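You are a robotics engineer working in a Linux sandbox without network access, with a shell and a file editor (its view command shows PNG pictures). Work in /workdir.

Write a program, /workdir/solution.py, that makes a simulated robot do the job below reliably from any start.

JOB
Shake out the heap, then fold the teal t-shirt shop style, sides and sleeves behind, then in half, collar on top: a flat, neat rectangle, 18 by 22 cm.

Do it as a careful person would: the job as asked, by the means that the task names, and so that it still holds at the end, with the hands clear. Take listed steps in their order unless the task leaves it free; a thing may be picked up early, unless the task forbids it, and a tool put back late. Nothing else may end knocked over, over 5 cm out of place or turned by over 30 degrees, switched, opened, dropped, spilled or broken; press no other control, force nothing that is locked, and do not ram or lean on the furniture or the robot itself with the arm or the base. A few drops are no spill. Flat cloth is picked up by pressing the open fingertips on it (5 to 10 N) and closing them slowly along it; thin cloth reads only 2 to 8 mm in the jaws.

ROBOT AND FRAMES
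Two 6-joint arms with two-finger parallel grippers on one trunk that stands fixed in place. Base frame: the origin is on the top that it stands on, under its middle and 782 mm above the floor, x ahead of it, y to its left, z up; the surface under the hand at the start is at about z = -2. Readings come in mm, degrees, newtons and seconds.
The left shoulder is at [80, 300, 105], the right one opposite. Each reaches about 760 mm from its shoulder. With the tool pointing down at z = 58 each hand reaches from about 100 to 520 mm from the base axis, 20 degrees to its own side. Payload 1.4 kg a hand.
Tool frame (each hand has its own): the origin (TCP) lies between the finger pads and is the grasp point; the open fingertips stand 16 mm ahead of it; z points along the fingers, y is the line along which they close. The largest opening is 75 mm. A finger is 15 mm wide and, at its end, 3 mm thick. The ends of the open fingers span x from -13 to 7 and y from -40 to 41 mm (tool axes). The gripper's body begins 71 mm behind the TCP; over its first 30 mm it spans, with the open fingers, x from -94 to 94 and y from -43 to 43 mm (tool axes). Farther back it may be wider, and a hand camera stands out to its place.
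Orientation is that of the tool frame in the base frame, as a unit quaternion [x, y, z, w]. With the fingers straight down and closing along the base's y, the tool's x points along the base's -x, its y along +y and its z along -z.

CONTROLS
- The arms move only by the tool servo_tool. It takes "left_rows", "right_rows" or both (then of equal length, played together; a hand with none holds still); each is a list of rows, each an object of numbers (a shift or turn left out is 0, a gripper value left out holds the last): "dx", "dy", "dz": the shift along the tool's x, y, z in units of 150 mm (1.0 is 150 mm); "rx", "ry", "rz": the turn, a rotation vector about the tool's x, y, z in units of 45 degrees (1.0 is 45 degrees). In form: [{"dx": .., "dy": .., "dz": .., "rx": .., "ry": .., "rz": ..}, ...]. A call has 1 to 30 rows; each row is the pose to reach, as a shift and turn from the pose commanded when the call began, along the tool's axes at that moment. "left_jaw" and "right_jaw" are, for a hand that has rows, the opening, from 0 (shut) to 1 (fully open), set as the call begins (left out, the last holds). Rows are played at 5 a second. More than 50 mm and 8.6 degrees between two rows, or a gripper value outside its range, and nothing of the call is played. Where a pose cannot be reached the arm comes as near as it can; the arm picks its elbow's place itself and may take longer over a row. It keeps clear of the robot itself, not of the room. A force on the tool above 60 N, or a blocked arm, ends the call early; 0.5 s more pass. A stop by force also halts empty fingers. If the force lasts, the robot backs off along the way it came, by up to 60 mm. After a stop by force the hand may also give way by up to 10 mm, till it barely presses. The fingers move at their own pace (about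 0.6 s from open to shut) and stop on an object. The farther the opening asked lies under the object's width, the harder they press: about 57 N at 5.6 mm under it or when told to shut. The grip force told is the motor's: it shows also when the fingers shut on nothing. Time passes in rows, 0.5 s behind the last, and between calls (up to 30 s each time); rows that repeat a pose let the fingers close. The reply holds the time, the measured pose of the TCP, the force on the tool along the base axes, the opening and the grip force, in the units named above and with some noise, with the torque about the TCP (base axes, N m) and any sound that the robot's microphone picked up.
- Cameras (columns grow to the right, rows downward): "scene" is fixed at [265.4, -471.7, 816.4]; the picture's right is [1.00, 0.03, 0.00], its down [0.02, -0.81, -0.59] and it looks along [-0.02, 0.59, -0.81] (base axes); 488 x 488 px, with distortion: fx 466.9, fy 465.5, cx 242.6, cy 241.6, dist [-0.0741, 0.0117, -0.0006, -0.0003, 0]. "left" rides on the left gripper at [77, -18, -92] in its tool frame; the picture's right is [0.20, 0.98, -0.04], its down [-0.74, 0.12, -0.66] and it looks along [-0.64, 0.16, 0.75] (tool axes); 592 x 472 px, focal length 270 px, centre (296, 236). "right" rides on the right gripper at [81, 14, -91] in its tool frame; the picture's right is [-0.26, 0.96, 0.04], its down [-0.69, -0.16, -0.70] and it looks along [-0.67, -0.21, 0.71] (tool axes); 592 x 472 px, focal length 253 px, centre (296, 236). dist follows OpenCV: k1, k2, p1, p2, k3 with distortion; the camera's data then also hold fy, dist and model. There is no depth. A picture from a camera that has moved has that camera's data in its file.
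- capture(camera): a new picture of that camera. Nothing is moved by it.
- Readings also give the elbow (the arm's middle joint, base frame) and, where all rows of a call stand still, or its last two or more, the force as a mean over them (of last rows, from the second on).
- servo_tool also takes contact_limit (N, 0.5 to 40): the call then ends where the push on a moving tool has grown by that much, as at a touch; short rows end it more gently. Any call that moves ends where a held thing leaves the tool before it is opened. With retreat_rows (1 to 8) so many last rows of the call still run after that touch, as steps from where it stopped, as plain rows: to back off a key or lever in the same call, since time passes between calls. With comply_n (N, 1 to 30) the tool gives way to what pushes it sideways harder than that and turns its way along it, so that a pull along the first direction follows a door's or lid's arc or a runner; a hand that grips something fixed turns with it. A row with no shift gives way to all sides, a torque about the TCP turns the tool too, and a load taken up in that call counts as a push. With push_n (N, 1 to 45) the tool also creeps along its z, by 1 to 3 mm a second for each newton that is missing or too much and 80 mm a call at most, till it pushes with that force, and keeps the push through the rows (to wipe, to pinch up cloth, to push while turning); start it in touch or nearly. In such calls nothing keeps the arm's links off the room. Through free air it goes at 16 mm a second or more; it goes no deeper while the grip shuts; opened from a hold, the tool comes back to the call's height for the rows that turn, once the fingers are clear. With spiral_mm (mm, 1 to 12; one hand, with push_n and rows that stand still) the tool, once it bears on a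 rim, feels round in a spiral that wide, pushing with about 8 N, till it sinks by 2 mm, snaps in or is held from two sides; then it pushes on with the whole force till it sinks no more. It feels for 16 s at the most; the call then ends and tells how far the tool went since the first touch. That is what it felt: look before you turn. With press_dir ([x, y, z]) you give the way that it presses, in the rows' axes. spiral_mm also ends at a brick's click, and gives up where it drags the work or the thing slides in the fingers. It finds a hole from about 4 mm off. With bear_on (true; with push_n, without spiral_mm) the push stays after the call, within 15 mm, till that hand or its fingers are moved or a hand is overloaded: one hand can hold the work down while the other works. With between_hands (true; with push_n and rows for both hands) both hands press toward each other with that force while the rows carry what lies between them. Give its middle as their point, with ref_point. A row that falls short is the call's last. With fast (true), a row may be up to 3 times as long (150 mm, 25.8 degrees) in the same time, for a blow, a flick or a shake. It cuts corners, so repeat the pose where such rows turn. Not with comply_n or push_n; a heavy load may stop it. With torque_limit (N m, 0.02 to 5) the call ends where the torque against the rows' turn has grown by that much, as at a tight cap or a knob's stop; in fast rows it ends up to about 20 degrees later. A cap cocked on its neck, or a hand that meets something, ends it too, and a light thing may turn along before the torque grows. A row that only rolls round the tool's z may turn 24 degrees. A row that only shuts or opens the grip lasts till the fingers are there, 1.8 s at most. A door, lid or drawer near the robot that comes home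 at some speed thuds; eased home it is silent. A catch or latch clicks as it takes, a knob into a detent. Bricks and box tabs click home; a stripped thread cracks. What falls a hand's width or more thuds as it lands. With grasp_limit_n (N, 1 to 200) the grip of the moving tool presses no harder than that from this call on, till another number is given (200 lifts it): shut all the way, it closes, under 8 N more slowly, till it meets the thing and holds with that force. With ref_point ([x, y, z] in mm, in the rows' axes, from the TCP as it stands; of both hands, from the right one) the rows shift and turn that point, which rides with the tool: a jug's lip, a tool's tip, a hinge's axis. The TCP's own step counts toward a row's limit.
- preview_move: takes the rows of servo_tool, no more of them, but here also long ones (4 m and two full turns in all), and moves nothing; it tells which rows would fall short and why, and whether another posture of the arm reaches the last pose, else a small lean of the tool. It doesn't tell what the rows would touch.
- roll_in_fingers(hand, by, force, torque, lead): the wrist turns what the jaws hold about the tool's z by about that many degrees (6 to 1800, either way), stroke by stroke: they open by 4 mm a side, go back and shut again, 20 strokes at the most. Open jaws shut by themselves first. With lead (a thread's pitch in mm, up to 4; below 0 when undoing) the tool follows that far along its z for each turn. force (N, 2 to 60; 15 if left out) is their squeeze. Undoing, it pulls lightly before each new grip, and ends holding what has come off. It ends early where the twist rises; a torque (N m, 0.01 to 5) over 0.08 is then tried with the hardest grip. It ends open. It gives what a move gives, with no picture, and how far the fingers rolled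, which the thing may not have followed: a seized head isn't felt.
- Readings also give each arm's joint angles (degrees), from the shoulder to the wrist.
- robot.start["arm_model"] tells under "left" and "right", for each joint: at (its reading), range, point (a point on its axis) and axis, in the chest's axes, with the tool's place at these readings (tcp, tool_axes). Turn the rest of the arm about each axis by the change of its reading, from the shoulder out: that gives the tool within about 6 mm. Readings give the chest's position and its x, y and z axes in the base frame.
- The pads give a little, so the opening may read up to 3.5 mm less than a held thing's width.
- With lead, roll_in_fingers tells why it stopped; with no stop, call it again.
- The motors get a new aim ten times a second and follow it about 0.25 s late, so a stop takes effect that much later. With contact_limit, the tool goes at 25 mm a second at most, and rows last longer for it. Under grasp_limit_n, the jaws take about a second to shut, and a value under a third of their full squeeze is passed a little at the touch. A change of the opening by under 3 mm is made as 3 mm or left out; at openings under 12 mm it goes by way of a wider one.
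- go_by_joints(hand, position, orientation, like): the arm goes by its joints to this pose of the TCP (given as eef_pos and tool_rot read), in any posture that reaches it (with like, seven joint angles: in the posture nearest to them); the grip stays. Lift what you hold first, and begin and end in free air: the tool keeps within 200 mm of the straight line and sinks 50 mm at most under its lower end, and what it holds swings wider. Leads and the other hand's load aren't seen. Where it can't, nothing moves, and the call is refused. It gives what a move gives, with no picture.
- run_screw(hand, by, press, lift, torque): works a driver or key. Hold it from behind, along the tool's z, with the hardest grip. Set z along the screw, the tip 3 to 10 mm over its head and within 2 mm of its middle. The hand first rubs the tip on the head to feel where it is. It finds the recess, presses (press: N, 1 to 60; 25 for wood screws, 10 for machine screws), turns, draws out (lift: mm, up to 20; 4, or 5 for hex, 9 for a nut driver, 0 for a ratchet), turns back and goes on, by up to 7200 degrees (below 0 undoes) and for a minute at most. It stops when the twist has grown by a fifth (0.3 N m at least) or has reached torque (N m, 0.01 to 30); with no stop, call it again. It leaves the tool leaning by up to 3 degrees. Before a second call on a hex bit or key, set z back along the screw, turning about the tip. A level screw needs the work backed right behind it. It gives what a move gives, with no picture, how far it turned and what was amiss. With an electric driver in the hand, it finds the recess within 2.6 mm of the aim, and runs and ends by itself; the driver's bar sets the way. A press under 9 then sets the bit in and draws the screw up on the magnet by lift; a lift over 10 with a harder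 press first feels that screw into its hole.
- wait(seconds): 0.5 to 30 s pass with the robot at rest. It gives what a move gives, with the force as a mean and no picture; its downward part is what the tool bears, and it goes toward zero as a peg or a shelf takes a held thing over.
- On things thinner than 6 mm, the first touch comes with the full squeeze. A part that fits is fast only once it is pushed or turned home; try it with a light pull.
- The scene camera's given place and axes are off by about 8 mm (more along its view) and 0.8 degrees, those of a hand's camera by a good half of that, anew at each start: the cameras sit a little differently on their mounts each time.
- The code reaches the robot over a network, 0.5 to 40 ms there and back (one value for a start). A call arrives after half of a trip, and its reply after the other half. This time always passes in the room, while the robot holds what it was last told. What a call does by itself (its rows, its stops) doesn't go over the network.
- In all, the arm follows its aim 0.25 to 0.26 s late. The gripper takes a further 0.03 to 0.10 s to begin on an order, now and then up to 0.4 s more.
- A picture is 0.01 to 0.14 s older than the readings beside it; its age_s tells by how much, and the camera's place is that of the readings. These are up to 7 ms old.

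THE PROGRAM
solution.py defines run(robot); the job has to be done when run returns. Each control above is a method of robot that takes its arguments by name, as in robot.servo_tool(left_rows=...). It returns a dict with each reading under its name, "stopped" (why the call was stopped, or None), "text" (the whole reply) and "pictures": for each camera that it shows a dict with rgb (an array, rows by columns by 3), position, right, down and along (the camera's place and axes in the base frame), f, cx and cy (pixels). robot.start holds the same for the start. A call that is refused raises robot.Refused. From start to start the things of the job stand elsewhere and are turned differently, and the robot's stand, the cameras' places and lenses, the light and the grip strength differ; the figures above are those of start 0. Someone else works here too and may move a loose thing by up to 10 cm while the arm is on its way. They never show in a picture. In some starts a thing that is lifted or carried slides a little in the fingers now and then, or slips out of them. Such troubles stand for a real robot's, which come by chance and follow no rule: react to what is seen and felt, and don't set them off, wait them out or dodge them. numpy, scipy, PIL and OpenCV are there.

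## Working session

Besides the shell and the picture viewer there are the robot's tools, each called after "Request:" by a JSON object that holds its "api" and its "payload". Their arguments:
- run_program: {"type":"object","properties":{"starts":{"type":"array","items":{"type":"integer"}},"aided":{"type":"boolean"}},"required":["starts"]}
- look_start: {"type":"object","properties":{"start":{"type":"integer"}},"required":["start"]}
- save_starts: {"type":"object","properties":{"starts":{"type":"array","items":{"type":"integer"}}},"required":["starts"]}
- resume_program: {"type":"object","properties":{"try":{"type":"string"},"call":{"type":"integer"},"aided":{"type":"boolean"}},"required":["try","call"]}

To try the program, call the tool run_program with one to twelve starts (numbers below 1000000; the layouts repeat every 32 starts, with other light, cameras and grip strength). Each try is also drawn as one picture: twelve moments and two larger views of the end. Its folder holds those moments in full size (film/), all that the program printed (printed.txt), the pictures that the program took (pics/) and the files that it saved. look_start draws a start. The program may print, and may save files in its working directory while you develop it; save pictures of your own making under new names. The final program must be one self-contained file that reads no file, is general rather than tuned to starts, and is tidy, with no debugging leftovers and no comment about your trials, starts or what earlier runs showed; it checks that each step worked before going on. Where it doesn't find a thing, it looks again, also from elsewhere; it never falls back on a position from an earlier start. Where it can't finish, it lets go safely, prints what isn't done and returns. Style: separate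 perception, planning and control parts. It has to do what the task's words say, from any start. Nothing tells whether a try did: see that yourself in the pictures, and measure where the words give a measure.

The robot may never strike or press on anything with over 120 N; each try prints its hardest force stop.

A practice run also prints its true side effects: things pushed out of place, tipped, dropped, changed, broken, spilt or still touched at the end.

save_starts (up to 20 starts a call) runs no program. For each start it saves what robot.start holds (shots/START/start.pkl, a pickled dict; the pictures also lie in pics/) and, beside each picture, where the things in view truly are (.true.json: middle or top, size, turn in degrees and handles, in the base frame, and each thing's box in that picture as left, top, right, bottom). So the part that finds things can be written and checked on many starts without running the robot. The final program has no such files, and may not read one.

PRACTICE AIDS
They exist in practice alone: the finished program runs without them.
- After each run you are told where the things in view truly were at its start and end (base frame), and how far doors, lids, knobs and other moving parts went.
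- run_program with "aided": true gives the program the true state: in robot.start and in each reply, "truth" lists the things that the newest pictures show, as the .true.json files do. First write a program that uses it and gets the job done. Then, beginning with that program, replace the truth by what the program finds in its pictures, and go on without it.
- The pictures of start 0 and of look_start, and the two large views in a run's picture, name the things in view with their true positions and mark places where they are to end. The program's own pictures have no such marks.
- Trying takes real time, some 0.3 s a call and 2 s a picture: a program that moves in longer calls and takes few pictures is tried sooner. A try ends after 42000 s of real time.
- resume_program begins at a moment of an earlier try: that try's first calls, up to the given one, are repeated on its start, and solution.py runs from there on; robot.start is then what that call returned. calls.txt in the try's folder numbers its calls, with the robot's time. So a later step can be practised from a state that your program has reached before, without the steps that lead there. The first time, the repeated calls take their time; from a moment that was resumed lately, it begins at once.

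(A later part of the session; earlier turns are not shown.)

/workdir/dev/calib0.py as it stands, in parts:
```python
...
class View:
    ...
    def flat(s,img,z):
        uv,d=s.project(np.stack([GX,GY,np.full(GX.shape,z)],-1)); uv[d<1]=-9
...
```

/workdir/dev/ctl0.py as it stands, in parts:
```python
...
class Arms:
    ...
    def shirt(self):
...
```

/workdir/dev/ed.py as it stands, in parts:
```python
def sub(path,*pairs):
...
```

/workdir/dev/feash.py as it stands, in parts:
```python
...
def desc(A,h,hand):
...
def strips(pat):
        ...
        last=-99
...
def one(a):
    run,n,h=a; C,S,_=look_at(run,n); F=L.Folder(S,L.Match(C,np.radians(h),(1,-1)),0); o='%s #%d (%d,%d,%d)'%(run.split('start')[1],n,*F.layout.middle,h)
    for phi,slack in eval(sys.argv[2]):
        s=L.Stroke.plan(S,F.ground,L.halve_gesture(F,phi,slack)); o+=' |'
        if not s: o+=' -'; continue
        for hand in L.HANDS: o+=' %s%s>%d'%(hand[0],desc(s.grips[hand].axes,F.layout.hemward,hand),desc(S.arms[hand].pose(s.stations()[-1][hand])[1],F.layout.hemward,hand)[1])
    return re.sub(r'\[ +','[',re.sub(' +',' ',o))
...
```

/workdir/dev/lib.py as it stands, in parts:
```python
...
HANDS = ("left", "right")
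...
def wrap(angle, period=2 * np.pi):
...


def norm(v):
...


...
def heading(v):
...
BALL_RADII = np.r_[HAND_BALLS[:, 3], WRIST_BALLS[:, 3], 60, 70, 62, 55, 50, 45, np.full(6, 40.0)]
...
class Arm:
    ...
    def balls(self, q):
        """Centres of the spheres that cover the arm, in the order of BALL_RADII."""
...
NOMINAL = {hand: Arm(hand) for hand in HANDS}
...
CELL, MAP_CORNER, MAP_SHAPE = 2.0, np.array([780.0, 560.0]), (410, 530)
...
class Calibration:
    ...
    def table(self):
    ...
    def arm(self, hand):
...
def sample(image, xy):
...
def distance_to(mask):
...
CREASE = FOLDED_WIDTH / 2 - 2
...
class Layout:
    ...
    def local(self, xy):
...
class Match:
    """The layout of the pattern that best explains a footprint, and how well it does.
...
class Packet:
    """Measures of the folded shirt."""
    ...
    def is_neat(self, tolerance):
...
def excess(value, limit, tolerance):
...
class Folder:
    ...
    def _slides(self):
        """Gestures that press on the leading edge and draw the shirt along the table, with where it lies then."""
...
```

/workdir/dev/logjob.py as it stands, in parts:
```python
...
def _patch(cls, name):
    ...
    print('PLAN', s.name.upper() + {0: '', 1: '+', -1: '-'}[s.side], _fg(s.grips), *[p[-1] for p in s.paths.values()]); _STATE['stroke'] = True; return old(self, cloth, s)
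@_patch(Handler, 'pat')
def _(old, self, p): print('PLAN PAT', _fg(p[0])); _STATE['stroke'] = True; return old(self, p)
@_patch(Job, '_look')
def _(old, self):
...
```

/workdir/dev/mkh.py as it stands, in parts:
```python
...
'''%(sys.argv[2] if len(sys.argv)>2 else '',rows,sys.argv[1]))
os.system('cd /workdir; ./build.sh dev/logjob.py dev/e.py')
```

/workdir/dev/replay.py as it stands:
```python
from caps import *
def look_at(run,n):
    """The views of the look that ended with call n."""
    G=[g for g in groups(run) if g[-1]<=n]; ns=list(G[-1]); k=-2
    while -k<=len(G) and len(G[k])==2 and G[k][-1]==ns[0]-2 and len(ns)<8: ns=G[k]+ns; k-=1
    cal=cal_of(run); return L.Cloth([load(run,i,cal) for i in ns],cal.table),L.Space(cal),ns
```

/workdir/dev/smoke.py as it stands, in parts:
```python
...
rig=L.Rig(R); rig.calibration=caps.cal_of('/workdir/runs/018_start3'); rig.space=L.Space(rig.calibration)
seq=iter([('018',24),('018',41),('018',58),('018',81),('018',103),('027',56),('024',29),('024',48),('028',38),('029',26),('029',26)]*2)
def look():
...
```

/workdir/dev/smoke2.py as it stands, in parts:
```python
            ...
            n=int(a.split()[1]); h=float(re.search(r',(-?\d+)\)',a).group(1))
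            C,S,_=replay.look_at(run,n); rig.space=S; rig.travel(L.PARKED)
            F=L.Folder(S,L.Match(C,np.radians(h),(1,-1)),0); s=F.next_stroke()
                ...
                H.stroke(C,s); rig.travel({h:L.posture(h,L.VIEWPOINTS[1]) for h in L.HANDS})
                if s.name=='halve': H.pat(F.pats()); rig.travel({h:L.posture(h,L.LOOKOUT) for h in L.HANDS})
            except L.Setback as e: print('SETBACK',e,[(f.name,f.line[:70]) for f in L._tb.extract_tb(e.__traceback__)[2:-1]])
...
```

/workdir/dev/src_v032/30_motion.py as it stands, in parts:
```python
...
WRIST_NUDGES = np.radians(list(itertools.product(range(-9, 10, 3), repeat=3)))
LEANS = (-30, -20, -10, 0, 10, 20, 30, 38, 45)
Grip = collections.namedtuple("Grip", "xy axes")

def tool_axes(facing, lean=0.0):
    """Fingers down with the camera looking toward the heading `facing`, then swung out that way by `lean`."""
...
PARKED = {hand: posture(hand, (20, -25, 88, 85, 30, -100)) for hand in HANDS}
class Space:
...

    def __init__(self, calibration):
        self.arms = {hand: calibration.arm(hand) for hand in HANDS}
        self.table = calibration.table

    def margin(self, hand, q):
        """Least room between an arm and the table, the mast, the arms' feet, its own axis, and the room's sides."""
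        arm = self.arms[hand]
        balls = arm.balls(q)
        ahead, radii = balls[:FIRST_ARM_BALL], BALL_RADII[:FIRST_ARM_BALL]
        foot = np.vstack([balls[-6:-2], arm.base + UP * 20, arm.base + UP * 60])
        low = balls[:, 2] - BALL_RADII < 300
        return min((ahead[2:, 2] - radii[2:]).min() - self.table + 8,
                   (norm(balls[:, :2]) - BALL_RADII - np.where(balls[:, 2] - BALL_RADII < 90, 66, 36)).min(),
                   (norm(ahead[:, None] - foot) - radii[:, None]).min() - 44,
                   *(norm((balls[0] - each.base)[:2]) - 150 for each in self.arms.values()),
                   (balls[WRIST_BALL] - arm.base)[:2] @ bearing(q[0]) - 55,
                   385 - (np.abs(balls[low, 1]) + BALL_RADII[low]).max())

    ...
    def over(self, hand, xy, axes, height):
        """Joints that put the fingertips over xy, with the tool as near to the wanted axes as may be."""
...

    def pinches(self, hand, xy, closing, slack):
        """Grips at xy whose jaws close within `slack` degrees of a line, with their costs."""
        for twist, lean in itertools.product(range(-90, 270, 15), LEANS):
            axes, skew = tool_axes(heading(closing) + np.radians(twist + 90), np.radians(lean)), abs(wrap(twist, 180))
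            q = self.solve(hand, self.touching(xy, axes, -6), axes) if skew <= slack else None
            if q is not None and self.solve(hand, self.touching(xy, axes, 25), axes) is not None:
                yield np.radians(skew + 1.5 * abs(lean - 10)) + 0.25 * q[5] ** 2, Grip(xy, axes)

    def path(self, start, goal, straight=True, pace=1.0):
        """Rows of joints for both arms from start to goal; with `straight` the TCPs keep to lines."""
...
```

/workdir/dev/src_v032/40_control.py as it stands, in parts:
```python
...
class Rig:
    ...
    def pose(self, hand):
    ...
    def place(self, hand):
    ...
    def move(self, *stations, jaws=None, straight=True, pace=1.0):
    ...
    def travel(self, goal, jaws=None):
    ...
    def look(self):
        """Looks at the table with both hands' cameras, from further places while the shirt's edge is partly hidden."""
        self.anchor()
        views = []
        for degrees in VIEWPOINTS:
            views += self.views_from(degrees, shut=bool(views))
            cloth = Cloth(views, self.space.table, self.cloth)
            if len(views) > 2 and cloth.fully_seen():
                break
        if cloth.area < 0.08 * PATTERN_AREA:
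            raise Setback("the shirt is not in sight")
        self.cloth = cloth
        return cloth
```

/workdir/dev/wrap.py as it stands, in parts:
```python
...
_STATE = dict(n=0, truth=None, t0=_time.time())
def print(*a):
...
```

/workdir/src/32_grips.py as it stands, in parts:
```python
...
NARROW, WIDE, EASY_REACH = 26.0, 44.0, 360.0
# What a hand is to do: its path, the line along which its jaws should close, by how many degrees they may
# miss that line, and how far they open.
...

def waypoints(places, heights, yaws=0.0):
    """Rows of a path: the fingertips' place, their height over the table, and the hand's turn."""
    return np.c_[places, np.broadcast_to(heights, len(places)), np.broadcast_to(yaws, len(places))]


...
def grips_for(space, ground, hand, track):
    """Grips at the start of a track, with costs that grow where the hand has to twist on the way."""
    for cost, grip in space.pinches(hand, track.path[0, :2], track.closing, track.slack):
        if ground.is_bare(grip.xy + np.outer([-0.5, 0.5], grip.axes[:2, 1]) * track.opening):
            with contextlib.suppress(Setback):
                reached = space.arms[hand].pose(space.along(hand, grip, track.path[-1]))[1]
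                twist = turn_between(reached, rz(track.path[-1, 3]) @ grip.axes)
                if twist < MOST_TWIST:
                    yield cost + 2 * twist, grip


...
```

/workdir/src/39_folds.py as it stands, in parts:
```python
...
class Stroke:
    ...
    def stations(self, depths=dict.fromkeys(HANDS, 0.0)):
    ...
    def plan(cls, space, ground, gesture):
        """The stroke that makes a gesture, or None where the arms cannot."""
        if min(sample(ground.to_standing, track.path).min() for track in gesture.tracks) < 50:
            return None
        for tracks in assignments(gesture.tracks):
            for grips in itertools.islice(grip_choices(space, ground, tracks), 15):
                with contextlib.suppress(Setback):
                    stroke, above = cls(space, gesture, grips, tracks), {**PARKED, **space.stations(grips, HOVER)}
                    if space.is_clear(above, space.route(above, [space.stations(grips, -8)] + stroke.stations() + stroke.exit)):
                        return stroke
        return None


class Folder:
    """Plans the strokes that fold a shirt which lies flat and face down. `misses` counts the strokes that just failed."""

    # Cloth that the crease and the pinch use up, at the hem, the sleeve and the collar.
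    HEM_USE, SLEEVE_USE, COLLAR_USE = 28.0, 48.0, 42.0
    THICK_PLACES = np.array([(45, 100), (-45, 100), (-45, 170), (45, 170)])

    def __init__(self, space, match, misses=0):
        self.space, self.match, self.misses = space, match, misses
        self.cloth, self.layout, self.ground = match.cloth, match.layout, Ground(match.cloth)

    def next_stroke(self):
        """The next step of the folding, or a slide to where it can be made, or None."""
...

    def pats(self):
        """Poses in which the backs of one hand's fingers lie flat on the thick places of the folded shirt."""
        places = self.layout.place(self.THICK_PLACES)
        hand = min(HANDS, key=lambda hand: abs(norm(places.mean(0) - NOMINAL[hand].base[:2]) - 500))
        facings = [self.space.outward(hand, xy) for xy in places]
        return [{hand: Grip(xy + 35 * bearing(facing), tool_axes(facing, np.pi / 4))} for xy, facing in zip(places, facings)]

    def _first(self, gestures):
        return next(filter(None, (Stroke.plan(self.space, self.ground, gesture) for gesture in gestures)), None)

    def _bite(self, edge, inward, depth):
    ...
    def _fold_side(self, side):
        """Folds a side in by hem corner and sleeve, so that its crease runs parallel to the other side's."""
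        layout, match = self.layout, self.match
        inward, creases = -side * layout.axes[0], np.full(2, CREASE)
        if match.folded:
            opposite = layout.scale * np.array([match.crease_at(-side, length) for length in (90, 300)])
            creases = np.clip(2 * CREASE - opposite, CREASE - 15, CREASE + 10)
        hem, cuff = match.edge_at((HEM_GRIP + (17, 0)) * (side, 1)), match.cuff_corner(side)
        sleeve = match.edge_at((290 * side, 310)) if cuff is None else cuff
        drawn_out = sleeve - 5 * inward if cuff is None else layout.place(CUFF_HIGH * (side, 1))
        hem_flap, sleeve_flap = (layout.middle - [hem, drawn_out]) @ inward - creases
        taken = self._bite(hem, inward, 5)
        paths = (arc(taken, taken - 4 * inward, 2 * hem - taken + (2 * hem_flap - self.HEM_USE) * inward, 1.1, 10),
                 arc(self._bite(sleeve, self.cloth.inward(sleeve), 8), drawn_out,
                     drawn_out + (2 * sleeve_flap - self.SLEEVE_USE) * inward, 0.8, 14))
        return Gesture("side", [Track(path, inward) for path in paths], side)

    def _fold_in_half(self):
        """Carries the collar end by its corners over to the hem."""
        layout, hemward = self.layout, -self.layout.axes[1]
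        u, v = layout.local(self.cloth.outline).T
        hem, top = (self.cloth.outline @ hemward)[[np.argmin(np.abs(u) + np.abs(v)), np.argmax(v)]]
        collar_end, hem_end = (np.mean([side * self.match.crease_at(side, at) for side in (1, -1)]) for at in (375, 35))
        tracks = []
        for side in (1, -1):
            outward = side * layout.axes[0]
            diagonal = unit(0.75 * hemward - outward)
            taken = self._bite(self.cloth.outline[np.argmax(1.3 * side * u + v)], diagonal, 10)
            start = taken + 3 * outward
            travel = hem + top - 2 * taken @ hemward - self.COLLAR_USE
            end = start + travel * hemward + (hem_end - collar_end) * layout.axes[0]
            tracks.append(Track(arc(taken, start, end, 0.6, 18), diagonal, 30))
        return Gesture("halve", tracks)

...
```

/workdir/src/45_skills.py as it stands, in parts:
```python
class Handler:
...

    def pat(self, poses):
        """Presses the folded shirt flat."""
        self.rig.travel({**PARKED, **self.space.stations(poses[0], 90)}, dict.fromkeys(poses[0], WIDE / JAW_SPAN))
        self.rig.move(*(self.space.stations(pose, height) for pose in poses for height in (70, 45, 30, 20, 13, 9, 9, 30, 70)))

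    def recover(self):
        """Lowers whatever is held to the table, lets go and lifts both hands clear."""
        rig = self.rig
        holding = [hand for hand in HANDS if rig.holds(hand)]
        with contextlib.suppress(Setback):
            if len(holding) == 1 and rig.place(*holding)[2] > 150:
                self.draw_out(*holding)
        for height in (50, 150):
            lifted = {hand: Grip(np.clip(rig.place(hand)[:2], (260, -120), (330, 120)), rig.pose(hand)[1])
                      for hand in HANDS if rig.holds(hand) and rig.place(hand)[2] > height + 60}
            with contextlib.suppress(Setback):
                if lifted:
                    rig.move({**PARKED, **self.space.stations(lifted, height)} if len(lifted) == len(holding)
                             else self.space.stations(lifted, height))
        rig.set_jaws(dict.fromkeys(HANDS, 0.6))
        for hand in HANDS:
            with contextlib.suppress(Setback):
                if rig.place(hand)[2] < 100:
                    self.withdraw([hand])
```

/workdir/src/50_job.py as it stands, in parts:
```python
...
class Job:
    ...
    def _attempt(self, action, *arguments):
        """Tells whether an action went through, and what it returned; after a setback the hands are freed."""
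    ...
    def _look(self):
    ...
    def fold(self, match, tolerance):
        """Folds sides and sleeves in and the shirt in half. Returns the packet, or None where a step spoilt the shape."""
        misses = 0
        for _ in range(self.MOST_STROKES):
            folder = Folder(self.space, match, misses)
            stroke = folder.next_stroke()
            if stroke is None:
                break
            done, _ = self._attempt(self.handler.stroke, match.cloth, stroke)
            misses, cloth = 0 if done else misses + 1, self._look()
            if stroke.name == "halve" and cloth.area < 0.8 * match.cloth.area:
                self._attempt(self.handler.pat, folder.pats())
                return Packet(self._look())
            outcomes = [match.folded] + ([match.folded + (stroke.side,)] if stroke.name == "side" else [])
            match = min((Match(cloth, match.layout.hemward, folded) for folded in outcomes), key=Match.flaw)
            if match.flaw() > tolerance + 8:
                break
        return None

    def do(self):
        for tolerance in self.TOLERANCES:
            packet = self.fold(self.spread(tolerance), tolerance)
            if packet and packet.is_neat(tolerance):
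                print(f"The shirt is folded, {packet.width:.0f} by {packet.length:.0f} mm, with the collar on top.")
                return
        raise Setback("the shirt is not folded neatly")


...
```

View /workdir/view/m.jpg

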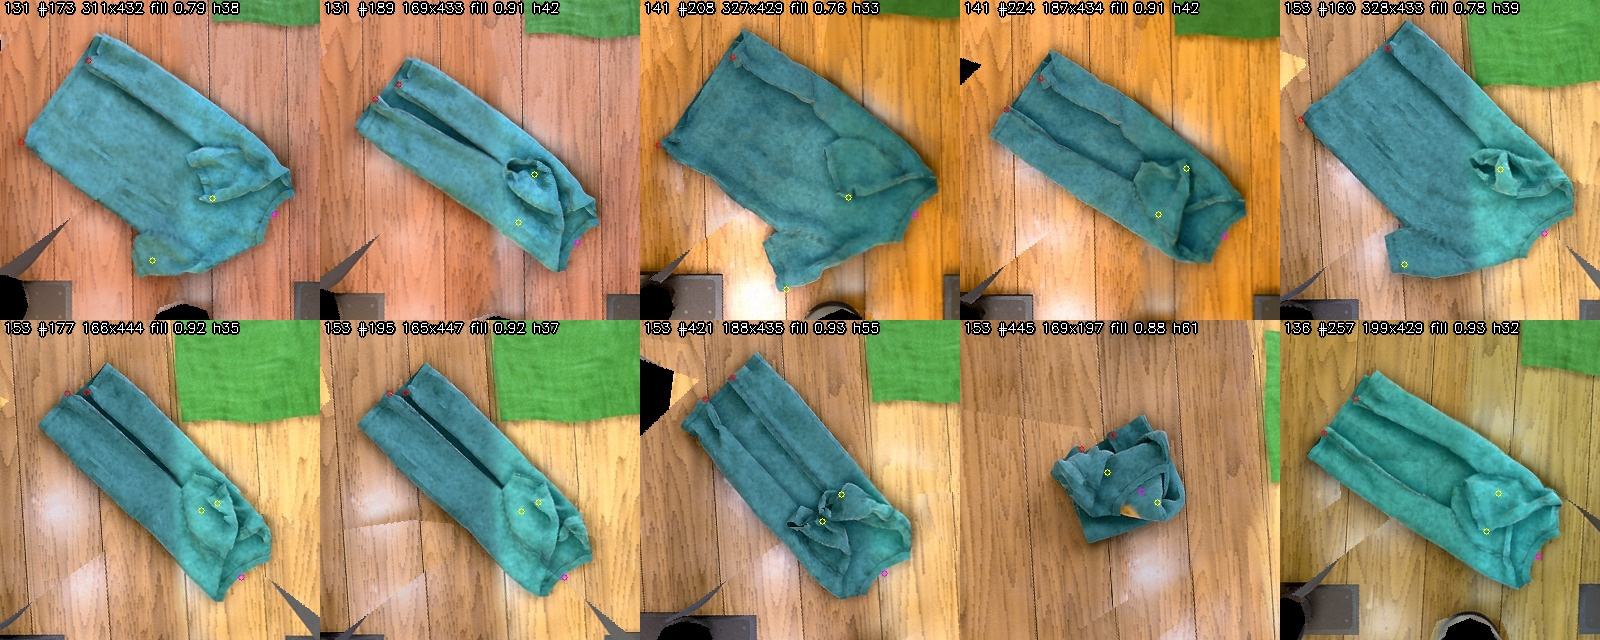

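```bash
cd /workdir/dev && grep -A12 "MATCH 421" ../runs/035_start153/log.txt | cut -c1-200; python3 folds.py 035 | tail -42; cat folds.py
```

```text
MATCH 421 a0.53 c0.98 f6 D(331,111,41) +- k1.001 [86.6 92.2 92.5 90.  87.4] [88.6 91.5 89.3 88.7 91.4]
PLAN HALVE l(144,40 f48 l-30) r(238,-66 f19 l30) [386.9 256.7  18.    0. ] [483.1 144.2  18.    0. ]
  #422 t605.3 w4668 l[144 38 86] F[2 -1 1] w25.8 r[234 -58 91] F[-0 0 0] w25.8 | [470 273 16][507 227 20][311 43 31][264 76 13][177 -28 1] 0.52 54
  #425 t606.9 w4678 l[144 38 18] F[-1 2 4] w25.8 r[235 -55 23] F[-3 -2 13] w25.8 | [470 273 16][507 227 20][311 43 30][264 75 14][182 -30 1] 0.52 53
  #426 t607.7 w4686 l[143 35 17] F[0 2 7] w25.8 r[235 -55 23] F[-2 -3 14] w25.8 | [470 273 16][507 227 20][311 43 30][263 73 14][183 -33 1] 0.52 53
  #427 t608.4 w4695 l[142 33 16] F[-0 3 10] w25.8 r[235 -54 23] F[-3 -4 14] w25.8 | [469 274 16][506 227 20][311 43 30][262 71 16][183 -34 2] 0.51 53
  #428 t609.1 w4704 l[142 32 16] F[-0 4 11] w25.8 r[235 -54 23] F[-3 -4 14] w25.8 | [468 274 16][505 228 20][310 42 30][261 70 16][183 -35 3] 0.52 53
  #429 t610.9 w4729 l[143 30 16] F[2 -1 8] w4.1 r[237 -50 23] F[-2 0 8] w2.4 | [465 274 16][502 228 20][307 42 30][257 71 16][179 -28 1] 0.50 51
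  #430 t611.8 w4743 l[145 36 29] F[1 -1 -2] w4.1 r[232 -56 32] F[0 3 -0] w2.4 | [465 274 16][502 228 20][307 42 30][260 75 13][178 -26 9] 0.50 52
  #431 t616.4 w4802 l[388 249 40] F[0 -0 2] w4.1 r[475 150 40] F[1 4 2] w2.4 | [506 284 17][523 227 21][404 166 26][461 247 14][422 189 30] 0.21 56
  #432 t617.3 w4816 l[386 251 39] F[1 -1 1] w24.1 r[476 148 38] F[1 2 2] w24.1 | [507 285 16][524 232 21][404 167 27][461 245 14][422 192 37] 0.21 56
  #433 t619.8 w4852 l[416 294 94] F[4 -0 1] w24.1 r[514 171 98] F[-2 -3 -1] w24.1 | [522 311 15][546 257 20][433 182 28][483 267 15][452 211 40] 0.21 60
  #434 t622.0 w4865 l[272 122 359] F[0 0 2] w24.1 r[280 -124 356] F[1 0 0] w24.1 | [522 311 15][546 257 20][433 182 28][483 267 15][452 210 40] 0.21 60
128 252 -1 0 hem [151.  24.] l30 >60 slv [214. 290.] l38 >5 tip [188. 320.] => [ 96. 100.  88.  84.  86.] f15 sh18 h53
128 281 +1 1 hem [152.  23.] l10 >29 slv [226. 303.] l30 >-22 tip [211. 312.] => [90. 90. 88. 90. 84.] f13 sh2 h53
131 173 -1 0 hem [146.  21.] l30 >58 slv [228. 313.] l10 >-20 tip [222. 322.] => [86. 91. 91. 90. 75.] f14 sh13 h43
131 189 +1 1 hem [147.  21.] l10 >53 slv [211. 296.] l10 >-25 tip [186. 299.] => [85. 84. 85. 82. 85.] f24 sh11 h47
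131 391 +1 0 hem [150.  18.] l10 >58 slv [165. 349.] l10 >51 tip [125. 329.] => [85. 91. 90. 87. 84.] f10 sh13 h45
131 421 -1 1 hem [151.  19.] l20 >50 slv [230. 309.] l10 >-14 tip [229. 316.] => [89. 98. 99. 96. 88.] f11 sh14 h46
132 202 -1 0 hem [145.  24.] l30 >59 slv [191. 316.] l10 >20 tip [166. 333.] => [88. 90. 92. 92. 86.] f9 sh14 h38
132 218 +1 1 hem [150.  20.] l10 >47 slv [189. 341.] l10 >11 tip [151. 347.] => [83. 90. 90. 88. 86.] f8 sh2 h44
132 421 -1 0 hem [150.  22.] l20 >58 slv [224. 295.] l10 >-17 tip [198. 307.] => [90. 92. 90. 90. 88.] f10 sh15 h35
132 436 +1 1 hem [158.  20.] l10 >43 slv [213. 272.] l10 >-0 tip [183. 279.] => [89. 91. 91. 90. 85.] f11 sh10 h42
134 279 +1 0 hem [153.  21.] l10 >50 slv [179. 275.] l20 >31 tip [149. 333.] => [90. 91. 88. 85. 94.] f10 sh7 h48
134 294 -1 1 hem [149.  20.] l30 >49 slv [239. 334.] l10 >-14 tip [239. 346.] => [ 89. 103. 103. 102.  91.] f16 sh9 h43
136 221 +1 0 hem [147.  21.] l20 >62 slv [225. 315.] l-20 >-16 tip [227. 312.] => [88. 92. 87. 86. 81.] f8 sh11 h39
136 257 -1 1 hem [149.  22.] l10 >53 slv [234. 327.] l10 >-10 tip [234. 338.] => [94. 97. 98. 94. 88.] f14 sh16 h35
136 431 +1 0 hem [155.  21.] l10 >52 slv [201. 281.] l30 >-17 tip [200. 285.] => [90. 92. 88. 84. 86.] f8 sh2 h50
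136 449 -1 1 hem [152.  19.] l38 >51 slv [181. 317.] l10 >44 tip [186. 327.] => [80. 93. 99. 97. 92.] f12 sh16 h50
137 280 +1 0 hem [145.  28.] l-20 >60 slv [225. 307.] l38 >-20 tip [224. 325.] => [91. 90. 85. 83. 74.] f13 sh-2 h51
137 317 -1 1 hem [160.  22.] l30 >33 slv [228. 332.] l10 >-13 tip [223. 348.] => [84. 93. 94. 92. 88.] f13 sh15 h43
141 208 -1 0 hem [148.  26.] l20 >61 slv [242. 318.] l10 >-16 tip [246. 329.] => [89. 94. 91. 86. 75.] f14 sh12 h31
141 224 +1 1 hem [155.  22.] l10 >49 slv [237. 304.] l20 >-14 tip [237. 314.] => [90. 92. 90. 86. 81.] f16 sh4 h40
141 347 -1 0 hem [144.  11.] l20 >62 slv [227. 326.] l10 >-18 tip [236. 332.] => [88. 93. 89. 87. 79.] f9 sh13 h25
141 365 +1 1 hem [151.  18.] l10 >42 slv [234. 319.] l-20 >-17 tip [235. 332.] => [82. 92. 87. 84. 79.] f13 sh1 h37
145 196 -1 0 hem [153.  19.] l20 >55 slv [236. 304.] l30 >-17 tip [236. 317.] => [89. 91. 90. 87. 83.] f12 sh9 h31
145 226 +1 1 hem [153.  25.] l10 >51 slv [235. 302.] l20 >-21 tip [240. 313.] => [89. 89. 89. 87. 80.] f11 sh2 h36
145 403 -1 0 hem [154.  21.] l38 >52 slv [200. 312.] l10 >13 tip [198. 307.] => [83. 89. 90. 90. 89.] f7 sh8 h33
145 433 +1 1 hem [144.  22.] l10 >61 slv [239. 308.] l30 >-31 tip [246. 320.] => [88. 89. 87. 88. 85.] f8 sh4 h31
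148 220 +1 0 hem [144.  25.] l10 >60 slv [173. 287.] l38 >37 tip [122. 326.] => [96. 87. 88. 87. 88.] f8 sh5 h51
148 238 -1 1 hem [147.  19.] l38 >59 slv [181. 290.] l10 >37 tip [141. 337.] => [86. 91. 89. 90. 87.] f7 sh16 h50
152 193 +1 0 hem [149.  20.] l10 >54 slv [187. 321.] l38 >24 tip [158. 331.] => [86. 87. 86. 88. 87.] f12 sh-1 h39
152 211 -1 1 hem [148.  23.] l38 >69 slv [165. 300.] l10 >55 tip [120. 336.] => [84. 89. 86. 87. 86.] f8 sh18 h39
153 147 -1 0 hem [153.  19.] l30 >54 slv [200. 284.] l20 >14 tip [161. 308.] => [89. 92. 90. 91. 86.] f6 sh14 h42
153 177 +1 1 hem [155.  21.] l10 >38 slv [223. 289.] l20 >-30 tip [208. 294.] => [84. 84. 82. 84. 80.] f15 sh6 h38
153 391 +1 0 hem [147.  23.] l10 >59 slv [187. 288.] l38 >29 tip [187. 293.] => [90. 97. 93. 87. 84.] f10 sh6 h39
153 421 -1 1 hem [148.  28.] l20 >47 slv [202. 281.] l30 >9 tip [158. 303.] => [89. 92. 89. 89. 91.] f6 sh13 h58
155 304 -1 0 hem [147.  25.] l38 >59 slv [210. 290.] l30 >-19 tip [188. 302.] => [73. 84. 86. 86. 81.] f14 sh13 h36
155 322 +1 1 hem [139.  25.] l-10 >94 slv [215. 303.] l38 >19 tip [192. 319.] => [88. 87. 90. 91. 89.] f18 sh16 h41
# folds.py NNN : for each side fold, where it took hold, where it went, and the crease that came of it
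from replay import *
import re
np.set_printoptions(precision=0,suppress=True,linewidth=200)
for run in sorted(glob.glob('/workdir/runs/%s_*'%sys.argv[1])):
    ls=[l for l in open(run+'/log.txt') if l.startswith(('MATCH','PLAN','LOOK','SETB'))]
    for a,b,c in zip(ls,ls[1:],ls[2:]):
        if re.match('PLAN (FOLD|SIDE)[-+]',b) and a.startswith('MATCH') and c.startswith('LOOK'):
            m=re.search(r',(-?\d+)\) ([-+]*)',a); h=np.radians(float(m.group(1))); f=tuple(1 if x=='+' else -1 for x in m.group(2)); s=1 if b.split()[1][-1]=='+' else -1
            M=L.Match(look_at(run,int(a.split()[1]))[0],h,f); C=look_at(run,int(c.split()[1]))[0]; N=L.Match(C,h,f+(s,))
            g=[np.array(x,float) for x in re.findall(r'[lr]\((-?\d+),(-?\d+) f(-?\d+) l(-?\d+)',b)]; e=[np.array(x.split(),float)[:2] for x in re.findall(r'\[([^]]*)\]',b)]
            loc=lambda p,M=M:M.layout.local(p[:2])*(s,1)
            o=np.argsort([loc(x)[1] for x in g])
            t=M.cloth.views[0].truth; tip=max((loc(np.array(p)) for p in t['own_corners'][2:]),key=lambda p:p[0]) if t else 0
            t=C.views[0].truth
            print(run.split('start')[1],c.split()[1],'%+d'%s,len(f),'hem',loc(g[o[0]]),'l%d'%g[o[0]][3],'>%.0f'%loc(e[o[0]])[0],'slv',loc(g[o[1]]),'l%d'%g[o[1]][3],'>%.0f'%loc(e[o[1]])[0],'tip',tip,'=>',np.array([N.crease_at(s,v) for v in (35,150,250,310,375)]),'f%.0f'%N.flaw(),'sh%.0f'%loc(N.layout.middle)[0],'h%d'%(t['top_z']+4) if t else '',sep=' ')
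```

```bash
cd /workdir/dev && sed -n 1,60p ../src/10_arm.py && sed -n 1,75p ../src/20_camera.py
```

```text
# ======================================================================================================
# Geometry and arm model
# ======================================================================================================

def about(axis, angle):
    """The rotation matrix about a coordinate axis, for one angle or an array of them."""
    i, j = (axis + 1) % 3, (axis + 2) % 3
    turn = np.zeros(np.shape(angle) + (3, 3))
    turn[..., axis, axis] = 1
    turn[..., i, i] = turn[..., j, j] = np.cos(angle)
    turn[..., j, i] = np.sin(angle)
    turn[..., i, j] = -turn[..., j, i]
    return turn


rx, ry, rz = (functools.partial(about, axis) for axis in range(3))


def wrap(angle, period=2 * np.pi):
    return (angle + period / 2) % period - period / 2


def norm(v):
    return np.linalg.norm(v, axis=-1)


def unit(v):
    v = np.asarray(v, float)
    return v / max(norm(v), 1e-9)


def across(v):
    """The plane vector a quarter turn to the left of v."""
    return np.array([-v[1], v[0]])


def heading(v):
    return np.arctan2(v[1], v[0])


def bearing(a):
    return np.array([np.cos(a), np.sin(a)])


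def turn_between(a, b):
    return np.arccos(np.clip((np.sum(a * b) - 1) / 2, -1, 1))


SHOULDER = np.array([20.0, 0.0, 105.0])
UPPER_ARM, FOREARM, FOREARM_BEND, WRIST_LINK = 264.0, 252.2, np.radians(13.76), 74.1
WRIST_TO_TCP = np.array([44.0, 0.0, 166.1])
JOINT_LOW = np.radians([-140.0, -40.0, 24.0, -86.0, -86.0, -115.0])
JOINT_HIGH = np.radians([140.0, 115.0, 170.0, 86.0, 86.0, 115.0])
JOINT_HOME = np.radians([0.0, 25.0, 72.0, 83.0, 0.0, 0.0])
MIRROR = {"left": np.ones(6), "right": np.array([-1.0, 1, 1, 1, -1, -1])}
FINGER_TIP = np.array([[-13.0, 0.0, 16.0], [7.0, 0.0, 16.0]])
JAW_SPAN = 75.0
# Spheres (x, y, z, radius) round the hand, in the tool frame, and round the wrist motor, in its link's frame.
HAND_BALLS = np.array([[-3, 0, 2, 16], [-15, 0, -28, 30], [-40, 0, -62, 48], [-44, 0, -88, 62],
                       [-44, 0, -130, 40], [-44, 0, -166, 45], [12, 0, -122, 22], [48, 0, -112, 24],
# ======================================================================================================
# Perception: cameras and their calibration on the table's grain
# ======================================================================================================

CELL, MAP_CORNER, MAP_SHAPE = 2.0, np.array([780.0, 560.0]), (410, 530)
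MAP_X, MAP_Y = np.meshgrid(*(np.float32(c - CELL * np.arange(n)) for c, n in zip(MAP_CORNER, MAP_SHAPE)),
                           indexing="ij")
SPHERE = np.array([unit(np.array(c) - 1) for c in np.ndindex(3, 3, 3)])


def cell_to_xy(cells):
    return MAP_CORNER - CELL * np.asarray(cells, float)[..., ::-1]


def xy_to_cell(xy):
    return ((MAP_CORNER - np.asarray(xy, float)[..., :2]) / CELL)[..., ::-1]


def disc(radius):
    size = 2 * int(round(radius / CELL)) + 1
    return cv2.getStructuringElement(cv2.MORPH_ELLIPSE, (size, size))


def grow(mask, radius):
    """Dilates a map mask by so many mm; erodes it where the radius is below 0."""
    return (cv2.dilate if radius > 0 else cv2.erode)(mask.astype(np.uint8), disc(abs(radius))) > 0


class View:
    """One picture with its camera's model and the pixels that the robot does not hide."""

    def __init__(self, camera, picture, reading):
        self.camera = camera
        self.rgb = np.ascontiguousarray(picture["rgb"])
        self.focal = np.array([picture["f"], picture.get("fy", picture["f"])])
        self.centre = np.array([picture["cx"], picture["cy"]])
        self.k1, self.k2 = picture.get("dist", (0.0, 0.0))[:2]
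        axes = np.array([picture["right"], picture["down"], picture["along"]]).T
        self.given = np.array(picture["position"], float), Rotation.from_matrix(axes).as_matrix()
        self.place, self.axes = self.given
        self.joints = {hand: NOMINAL[hand].read(reading) for hand in HANDS}
        self.free = np.full(self.rgb.shape[:2], 255, np.uint8)
        for solid in self._robot_solids(reading):
            pixels, depth = self.project(solid)
            if np.sum(depth > 5) > 2:
                outline = cv2.convexHull(np.clip(pixels[depth > 5], -9000, 9000).astype(np.int32))
                cv2.fillConvexPoly(self.free, outline, 0)

    def _robot_solids(self, reading):
        yield UP * 30 + 62 * SPHERE
        yield np.vstack([UP * z + 30 * SPHERE for z in (60, 300)])
        for hand, arm in NOMINAL.items():
            first = FIRST_ARM_BALL if hand == self.camera else 0
            for centre, radius in zip(arm.balls(self.joints[hand])[first:], BALL_RADII[first:]):
                yield centre + radius * SPHERE
            yield np.vstack([arm.base + UP * z + 45 * SPHERE for z in (30, 70)])
        if self.camera in HANDS:
            tcp, axes = NOMINAL[self.camera].pose(self.joints[self.camera])
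            finger = np.array([(x, y, z) for xs, ys, z in (((-14, 11), (-5, 8), 20), ((-70, -10), (-5, 30), -46),
                                                           ((-70, -10), (-5, 30), -70)) for x in xs for y in ys], float)
            finger[:, 1] += reading[self.camera + "_width"] / 2
            body = np.array(list(itertools.product((-85, -8), (-55, 55), (-60, -125))))
            for solid in (finger, finger * [1, -1, 1], body):
                yield tcp + solid @ axes.T

    def project(self, points):
        local = (points - self.place) @ self.axes
        plain = local[..., :2] / np.maximum(local[..., 2:], 1)
        if self.k1:
            r2 = np.minimum(np.sum(plain ** 2, -1, keepdims=True), 1.0)
            plain = plain * (1 + self.k1 * r2 + self.k2 * r2 ** 2)
        return plain * self.focal + self.centre, local[..., 2]

    def rays_to(self, xy, z):
        """Directions, in the camera's frame, toward points of a level plane."""
```

```bash
cd /workdir && cp -r src dev/src_v035 && cd dev && cat > t.py <<'E'
import ed
ed.sub('src/30_motion.py',
'''    def __init__(self, calibration):
        self.arms = {hand: calibration.arm(hand) for hand in HANDS}
        self.table = calibration.table

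    def margin(self, hand, q):
        """Least room between an arm and the table, the mast, the arms' feet, its own axis, and the room's sides."""
''','''    # Room that is left to things which stand on the table: round their footprints, and over the table.
    STANDING_BERTH, STANDING_HEIGHT = 25.0, 70.0

    def __init__(self, calibration):
        self.arms = {hand: calibration.arm(hand) for hand in HANDS}
        self.table = calibration.table
        self.to_standing = np.full(MAP_SHAPE, np.inf)

    def margin(self, hand, q):
        """Least room from an arm to the table, things on it, the mast, the arms' feet, its own axis and the room's sides."""
''',
'''                   (norm(balls[:, :2]) - BALL_RADII - np.where''',
'''                   (np.maximum(sample(self.to_standing, ahead) - self.STANDING_BERTH,
                               ahead[:, 2] - self.table - self.STANDING_HEIGHT) - radii).min(),
                   (norm(balls[:, :2]) - BALL_RADII - np.where''',
'''    def pinches(self, hand, xy, closing, slack):''','''    def pinches(self, hand, xy, closing, slack, leans):''',
'range(-90, 270, 15), LEANS)','range(-90, 270, 15), leans)',
'LEANS = (-30, -20, -10, 0, 10, 20, 30, 38, 45)\n','')
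ed.sub('src/32_grips.py',
('# What a hand is to do','def waypoints'),
'''LEANS = np.array([-30, -20, -10, 0, 10, 20, 30, 38, 45])
# What a hand is to do: its path, the line along which its jaws should close, by how many degrees they may
# miss that line, how far they open, and by how many degrees the hand may lean.
Track = collections.namedtuple("Track", "path closing slack opening leans", defaults=[90, NARROW, LEANS])


''','track.closing, track.slack)','track.closing, track.slack, track.leans)')
ed.sub('src/40_control.py','        self.cloth = cloth\n        return cloth','        self.cloth, self.space.to_standing = cloth, distance_to(cloth.standing)\n        return cloth')
ed.sub('src/39_folds.py',
('        if min(sample(ground.to_standing','        for tracks in assignments'),'',
('    HEM_USE, SLEEVE_USE','    def __init__(self, space, match'),
'''    HEM_USE, SLEEVE_USE, COLLAR_USE = 28.0, 48.0, 50.0
    # Ways of the fingertips over the folded shirt, as (across, from its collar end, over the table).
    BRUSH = [(0, 125, 90), (0, 120, 50), (0, 110, 32), (0, 85, 31), (0, 60, 29), (0, 35, 26), (0, 10, 24), (0, -15, 24),
             (0, -25, 70)]
    PATS = [(u, v, height) for u, v in ((45, 65), (-45, 65), (-45, 135), (45, 135))
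            for height in (70, 45, 30, 20, 13, 9, 9, 30, 70)]

''',
('    def pats(self):','    def _first('),
'''    def smoothing(self, cloth, way):
        """Stations that take one hand's fingers along a way over the folded shirt."""
        def misfit(hand):
            reach = places - NOMINAL[hand].base[:2]
            return abs(wrap(heading(reach[0]) - self.layout.hemward)) + excess(norm(reach).max(), 680, 30)

        way, (u, v) = np.array(way), self.layout.local(cloth.outline).T
        places = self.layout.place(way[:, :2] + ((u.min() + u.max()) / 2, v.min()))
        hand = min(HANDS, key=misfit)
        outward = self.space.outward(hand, places.mean(0))
        axes = tool_axes(outward + np.clip(wrap(self.layout.hemward - outward), -0.5, 0.5), np.radians(38))
        return [{hand: self.space.over(hand, xy, axes, height)} for xy, height in zip(places, way[:, 2])
                if sample(self.ground.to_standing, xy) > 50]

''',
'creases = np.clip(2 * CREASE - opposite,','creases = np.clip(2 * CREASE - 3 - opposite,',
'''                     drawn_out + (2 * sleeve_flap - self.SLEEVE_USE) * inward, 0.8, 14))''',
'''                     drawn_out + (2 * sleeve_flap - self.SLEEVE_USE) * (inward + 0.05 * layout.axes[1]), 0.8, 14))''',
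'''            taken = self._bite(self.cloth.outline[np.argmax(1.3 * side * u + v)], diagonal, 10)
''','''            aside = side * (u - collar_end)
            taken = self._bite(self.cloth.outline[np.argmax(1.3 * aside + v + 10 * np.minimum(aside, 68))], diagonal, 10)
''',
'diagonal, 30))','diagonal, 15, leans=LEANS[LEANS >= 0]))')
ed.sub('src/45_skills.py',('    def pat(','    def recover'),
'''    def smooth(self, stations):
        """Passes open fingers over the folded shirt."""
        self.rig.travel({**PARKED, **stations[0]}, dict.fromkeys(stations[0], 0.75))
        self.rig.move(*stations[1:])

''')
ed.sub('src/50_job.py',
'''                self._attempt(self.handler.pat, folder.pats())
                return Packet(self._look())
''','''                return self.smooth(folder, cloth)
''','tolerance + 8','tolerance + 12',
'''    def do(self):''','''    def smooth(self, folder, cloth):
        """Brushes the collar forward and presses the folded shirt flat."""
        for way in (folder.BRUSH, folder.PATS):
            self._attempt(lambda: self.handler.smooth(folder.smoothing(cloth, way)))
            cloth = self._look()
        return Packet(cloth)

    def do(self):''','packet.is_neat(tolerance)','packet.is_neat(tolerance + 4)')
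ed.sub('dev/logjob.py',("@_patch(Handler, 'pat')","@_patch(Job"),'''@_patch(Handler, 'smooth')
def _(old, self, p): print('PLAN', ('PAT' if len(p) > 20 else 'BRUSH') + list(p[0])[0][0]); _STATE['stroke'] = True; return old(self, p)
''')
E
python3 t.py; cd ..; ./build.sh dev/logjob.py; cd dev; cat > t.py <<'E'
import sys; sys.argv=['x','035','[]']
from feash import *
def one(a):
    run,n,h=a; C,S,_=look_at(run,n); S.to_standing=L.distance_to(C.standing); F=L.Folder(S,L.Match(C,np.radians(h),(1,-1)),0); o='%s #%d (%d,%d,%d)'%(run.split('start')[1],n,*F.layout.middle,h)
    s=F.next_stroke(); g=F._fold_in_half(); o+=' span %d'%L.norm(g.tracks[0].path[0]-g.tracks[1].path[0])
    if not s: return o+' NONE'
    if s.name=='slide': return o+' slide'
    for hand in L.HANDS: o+=' %s%s>%d'%(hand[0],desc(s.grips[hand].axes,F.layout.hemward,hand),desc(S.arms[hand].pose(s.stations()[-1][hand])[1],F.layout.hemward,hand)[1])
    return re.sub(r'\[ +','[',re.sub(' +',' ',o))
with Pool(2) as p:
    for o in p.imap(one,[*strips('030'),*strips('032'),*strips('035'),('/workdir/runs/035_start141',224,55),('/workdir/runs/035_start153',195,45),('/workdir/runs/035_start131',189,55)]): print(o,flush=True)
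E
python3 t.py
```

```text
34 #318 (327,46,45) span 131 l[53 -32 -25]>-32 r[53 8 6]>21
37 #319 (395,-8,16) span 146 l[38 -26 -32]>-26 r[68 9 4]>18
38 #466 (361,116,26) span 142 slide
39 #254 (330,36,47) span 126 l[53 -32 -25]>-32 r[53 8 6]>25
40 #282 (336,-26,27) span 165 l[53 -16 -12]>-16 r[68 0 0]>5
42 #239 (357,23,27) span 124 l[38 -26 -32]>-26 r[68 0 0]>18
44 #278 (338,-15,28) span 137 l[53 -32 -25]>-32 r[53 0 0]>11
45 #396 (370,17,34) span 151 l[53 -25 -19]>-25 r[68 9 4]>21
49 #386 (351,-48,24) span 140 l[53 -25 -19]>-25 r[68 0 0]>7
52 #333 (347,38,49) span 120 l[53 -32 -25]>-32 r[68 0 0]>25
57 #496 (349,21,54) span 141 l[53 -32 -25]>-32 r[53 16 12]>27
97 #488 (332,23,23) span 120 slide
107 #235 (335,29,31) span 132 l[38 -26 -32]>-26 r[68 9 4]>15
110 #440 (374,48,36) span 122 l[38 -26 -32]>-26 r[68 0 0]>32
111 #327 (374,43,31) span 124 slide
114 #530 (375,40,33) span 121 l[38 -26 -32]>-26 r[53 0 0]>24
117 #273 (346,-3,27) span 173 l[53 -25 -19]>-25 r[68 9 4]>9
128 #281 (368,14,35) span 139 l[53 -32 -25]>-32 r[68 9 4]>15
131 #421 (322,35,61) span 147 l[38 -20 -24]>-20 r[53 16 12]>26
132 #218 (333,32,51) span 128 l[38 -26 -32]>-26 r[53 16 12]>21
132 #436 (318,24,60) span 148 l[53 -25 -19]>-25 r[53 16 12]>20
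134 #294 (316,43,43) span 155 l[53 -32 -25]>-32 r[53 8 6]>18
136 #257 (278,41,56) span 146 slide
136 #449 (353,-24,33) span 155 l[53 -25 -19]>-25 r[68 9 4]>11
137 #317 (353,97,58) span 148 l[38 -26 -32]>-4 r[53 16 12]>38
141 #365 (324,11,52) span 122 l[38 -26 -32]>-26 r[68 9 4]>18
145 #239 (363,71,45) span 120 slide
145 #433 (352,-16,30) span 135 l[38 -26 -32]>-26 r[53 8 6]>12
148 #238 (335,-3,20) span 150 l[38 -26 -32]>-26 r[53 8 6]>8
152 #211 (346,-1,21) span 128 l[38 -26 -32]>-26 r[68 0 0]>10
153 #177 (366,22,45) span 128 l[38 -26 -32]>-26 r[68 9 4]>23
153 #421 (331,111,41) span 141 slide
155 #322 (335,23,22) span 161 l[53 -32 -25]>-32 r[53 0 0]>12
141 #224 (327,30,55) span 122 l[38 -26 -32]>-26 r[68 9 4]>19
153 #195 (365,20,45) span 122 l[38 -26 -32]>-26 r[68 9 4]>20
131 #189 (329,18,55) span 130 NONE
```

```bash
cd /workdir/dev; cat > t.py <<'E'
import sys; sys.argv=['x','035','[]']
from feash import *
C,S,_=look_at('/workdir/runs/035_start131',189); F=L.Folder(S,L.Match(C,np.radians(55),(1,-1)),0); g=F._fold_in_half(); print([F.layout.local(t.path[0,:2]) for t in g.tracks])
for sl,t in F._slides(): print(t.middle,np.degrees(t.hemward))
for slack in (30,45):
    s=F._first([g._replace(tracks=[t._replace(slack=slack) for t in g.tracks])]); print(s and [desc(s.grips[h].axes,F.layout.hemward,h) for h in L.HANDS])
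E
python3 t.py; sed -i "s/H.pat(F.pats()); rig/[H.smooth(F.smoothing(C,w)) for w in (F.BRUSH,F.PATS)]; rig/; s/030_/035_/; s/rig.space=S;/rig.space=S; S.to_standing=L.distance_to(C.standing);/" smoke2.py; python3 smoke2.py | grep -v MATCH | cut -c1-60 | paste - - - ; python3 smoke.py | tail -7
```

```text
[array([ 76.8, 425.1]), array([-48.1, 374.7])]
[350.  10.] 55.0
[360.   0.] 50.0
[370. -10.] 45.0
[340.  20.] 59.99999999999999
[380.   0.] 40.0
[330.  30.] 65.0
[380.  40.] 35.0
[360. 110.] 25.0
None
None
PLAN HALVE l(176,-52 f-108 l38) r(285,-138 f13 l10) [446.4 1	PLAN BRUSHr	PLAN PATr
PLAN HALVE l(166,-95 f-67 l30) r(294,-168 f24 l20) [324.2 19	PLAN BRUSHr	PLAN PATr
PLAN HALVE l(160,-76 f-77 l38) r(264,-152 f14 l20) [367.7 18	PLAN BRUSHr	PLAN PATr
PLAN HALVE l(124,-25 f-100 l38) r(232,-137 f7 l10) [354.7 19	PLAN BRUSHr	PLAN PATr
PLAN SLIDE l(380,193 f-34 l10) r(195,-85 f146 l10) [454.5 15	PLAN HALVE l(184,-35 f-70 l38) r(315,-105 f21 l20) [363.3 26	PLAN BRUSHl
PLAN PATr	PLAN HALVE l(156,-104 f-76 l38) r(254,-177 f30 l10) [361.9 1	PLAN BRUSHr
PLAN PATr	PLAN SLIDE l(490,199 f-45 l10) r(259,-35 f135 l10) [465.  15	PLAN HALVE l(128,2 f-109 l38) r(185,-137 f-17 l10) [437.5 11
SETBACK the way is not clear [('_', "print('PLAN', s.name.up	PLAN HALVE l(140,-16 f-107 l38) r(199,-130 f-1 l0) [459.4 11	PLAN BRUSHr
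PLAN PATr	PLAN HALVE l(174,-75 f-83 l38) r(279,-148 f23 l10) [416.5 17	PLAN BRUSHr
PLAN PATr	PLAN HALVE l(166,42 f-121 l38) r(170,-120 f-15 l0) [390.5 13	PLAN BRUSHr
PLAN PATr		
LOOK 0 a0.51
MATCH 0 a0.51 c0.97 f7 D(339,18,60) -+ k0.988 [84.8 87.  88.7 85.1 81. ] [87.7 86.7 85.9 85.3 85. ]
PLAN HALVE l(184,-118 f-83 l38) r(299,-182 f23 l20) [349. 171.  18.   0.] [466.1  99.8  18.    0. ]
LOOK 0 a0.27
PLAN BRUSHr
LOOK 0 a0.27
PLAN PATrTraceback (most recent call last):
  File "/workdir/dev/smoke.py", line 19, in <module>
    L.Job(rig).do()
    ~~~~~~~~~~~~~^^
  File "/workdir/solution.py", line 1757, in do
    packet = self.fold(self.spread(tolerance), tolerance)
  File "/workdir/solution.py", line 1741, in fold
    return self.smooth(folder, cloth)
           ~~~~~~~~~~~^^^^^^^^^^^^^^^
  File "/workdir/solution.py", line 1752, in smooth
    cloth = self._look()
  File "/workdir/solution.py", line 1781, in <lambda>
    old = getattr(cls, name); setattr(cls, name, lambda self, *a, **k: f(old, self, *a, **k))
                                                                       ~^^^^^^^^^^^^^^^^^^^^
  File "/workdir/solution.py", line 1805, in _
    c = old(self)
  File "/workdir/solution.py", line 1707, in _look
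    seen, cloth = self._attempt(self.rig.look)
                  ~~~~~~~~~~~~~^^^^^^^^^^^^^^^
  File "/workdir/solution.py", line 1699, in _attempt
    return True, action(*arguments)
                 ~~~~~~^^^^^^^^^^^^
  File "/workdir/dev/smoke.py", line 16, in look
    r,n=next(seq); return replay.look_at('/workdir/runs/%s_start3'%r,n)[0]
        ~~~~^^^^^
StopIteration
```

```bash
cd /workdir/dev; grep -B3 -A3 "out of reach" ../runs/035_start134/log.txt | cut -d'|' -f1 | cut -c1-170 | head -12; grep -B2 -A2 "out of reach" ../runs/035_start128/log.txt | cut -d'|' -f1 | cut -c1-170; grep -h "out of reach" ../runs/03[02]_*/log.txt | cut -c1-130 | head; sed -i "s/('029',26),('029',26)\]/('029',26),('029',26),('029',26)]/" smoke.py; cat > t.py <<'E'
import ed
ed.sub('src/39_folds.py','aside = side * (u - collar_end)','aside = side * (u - midrange(u[v > v.max() - 45]))','((u.min() + u.max()) / 2, v.min())','(midrange(u), v.min())')
ed.sub('src/10_arm.py','def norm(v):','''def midrange(values):
    return (np.min(values) + np.max(values)) / 2


def norm(v):''')
E
python3 t.py; cd ..; ./build.sh dev/logjob.py; cd dev;  python3 smoke.py | tail -3
```

```text
PLAN corn<(390,0,-155) l(227,261 f-36 l10) r(368,-72 f30 l10)
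  #160 t230.8 w1976 l[226 265 78] F[1 -0 0] w43.5 r[363 -71 80] F[2 2 0] w44.3 
  #163 t231.9 w1983 l[228 265 38] F[2 -1 2] w43.5 r[364 -70 31] F[-0 1 2] w44.3 
     ! left hand out of reach, approached as far as the arm can: row 2 (row 2: the arm would meet the robot's body; short by 10.0 mm and 0.0 degrees)
Setback: a move ended early
SETBACK a move ended early carry_out/pinch/press/move/follow/play
  #164 t232.6 w1991 l[228 265 38] F[3 -0 2] w43.5 r[364 -70 31] F[0 -0 1] w44.3 
  #165 t233.4 w1998 l[228 265 38] F[3 -0 3] w43.5 r[364 -70 31] F[-0 0 1] w44.3 
     ! left hand out of reach, approached as far as the arm can: row 1 (row 1: the arm would meet the robot's body; short by 11.0 mm and 5.0 degrees)
  #166 t234.6 w2011 l[228 265 38] F[2 -1 3] w43.5 r[365 -69 100] F[2 2 1] w44.3 
  #167 t235.3 w2018 l[228 265 38] F[1 -0 1] w43.5 r[365 -69 100] F[2 1 1] w44.3 
  #168 t236.1 w2025 l[228 265 38] F[-1 1 1] w43.5 r[364 -70 101] F[2 2 1] w44.3 
  #218 t337.4 w2876 l[487 289 429] F[3 -1 2] w2.8 r[591 37 447] F[-2 1 -2] w2.8 
  #219 t341.3 w2923 l[132 133 25] F[0 0 0] w2.8 r[237 -117 30] F[0 3 1] w2.8 
     ! left hand out of reach, approached as far as the arm can: row 17 (row 17: the arm would meet the robot's body; short by 4.0 mm and 0.0 degrees)
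Setback: a move ended early
SETBACK a move ended early carry_out/spread/follow/play
     ! right hand out of reach, approached as far as the arm can: row 1 (row 1: the arm would meet the robot's body; short by 14.0
     ! right hand out of reach, approached as far as the arm can: row 1 (row 1: the arm would meet the robot's body; short by 14.0
     ! right hand out of reach, approached as far as the arm can: row 1 (row 1: the arm would meet the robot's body; short by 16.0
     ! right hand out of reach, approached as far as the arm can: row 1 (row 1: the arm would meet the robot's body; short by 16.0
     ! right hand out of reach, approached as far as the arm can: row 1 (row 1: the arm would meet the robot's body; short by 10.0
     ! right hand out of reach, approached as far as the arm can: row 1 (row 1: the arm would meet the robot's body; short by 13.0
     ! right hand out of reach, approached as far as the arm can: row 1 (row 1: the arm would meet the robot's body; short by 13.0
     ! right hand out of reach, approached as far as the arm can: row 1 (row 1: the arm would meet the robot's body; short by 14.0
     ! right hand out of reach, approached as far as the arm can: row 1 (row 1: the arm would meet the robot's body; short by 16.0
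     ! right hand out of reach, approached as far as the arm can: row 1 (row 1: the arm would meet the robot's body; short by 13.0
LOOK 0 a0.27
NOTE packet 186x227 fill 0.93 front 1
The shirt is folded, 186 by 227 mm, with the collar on top.
```

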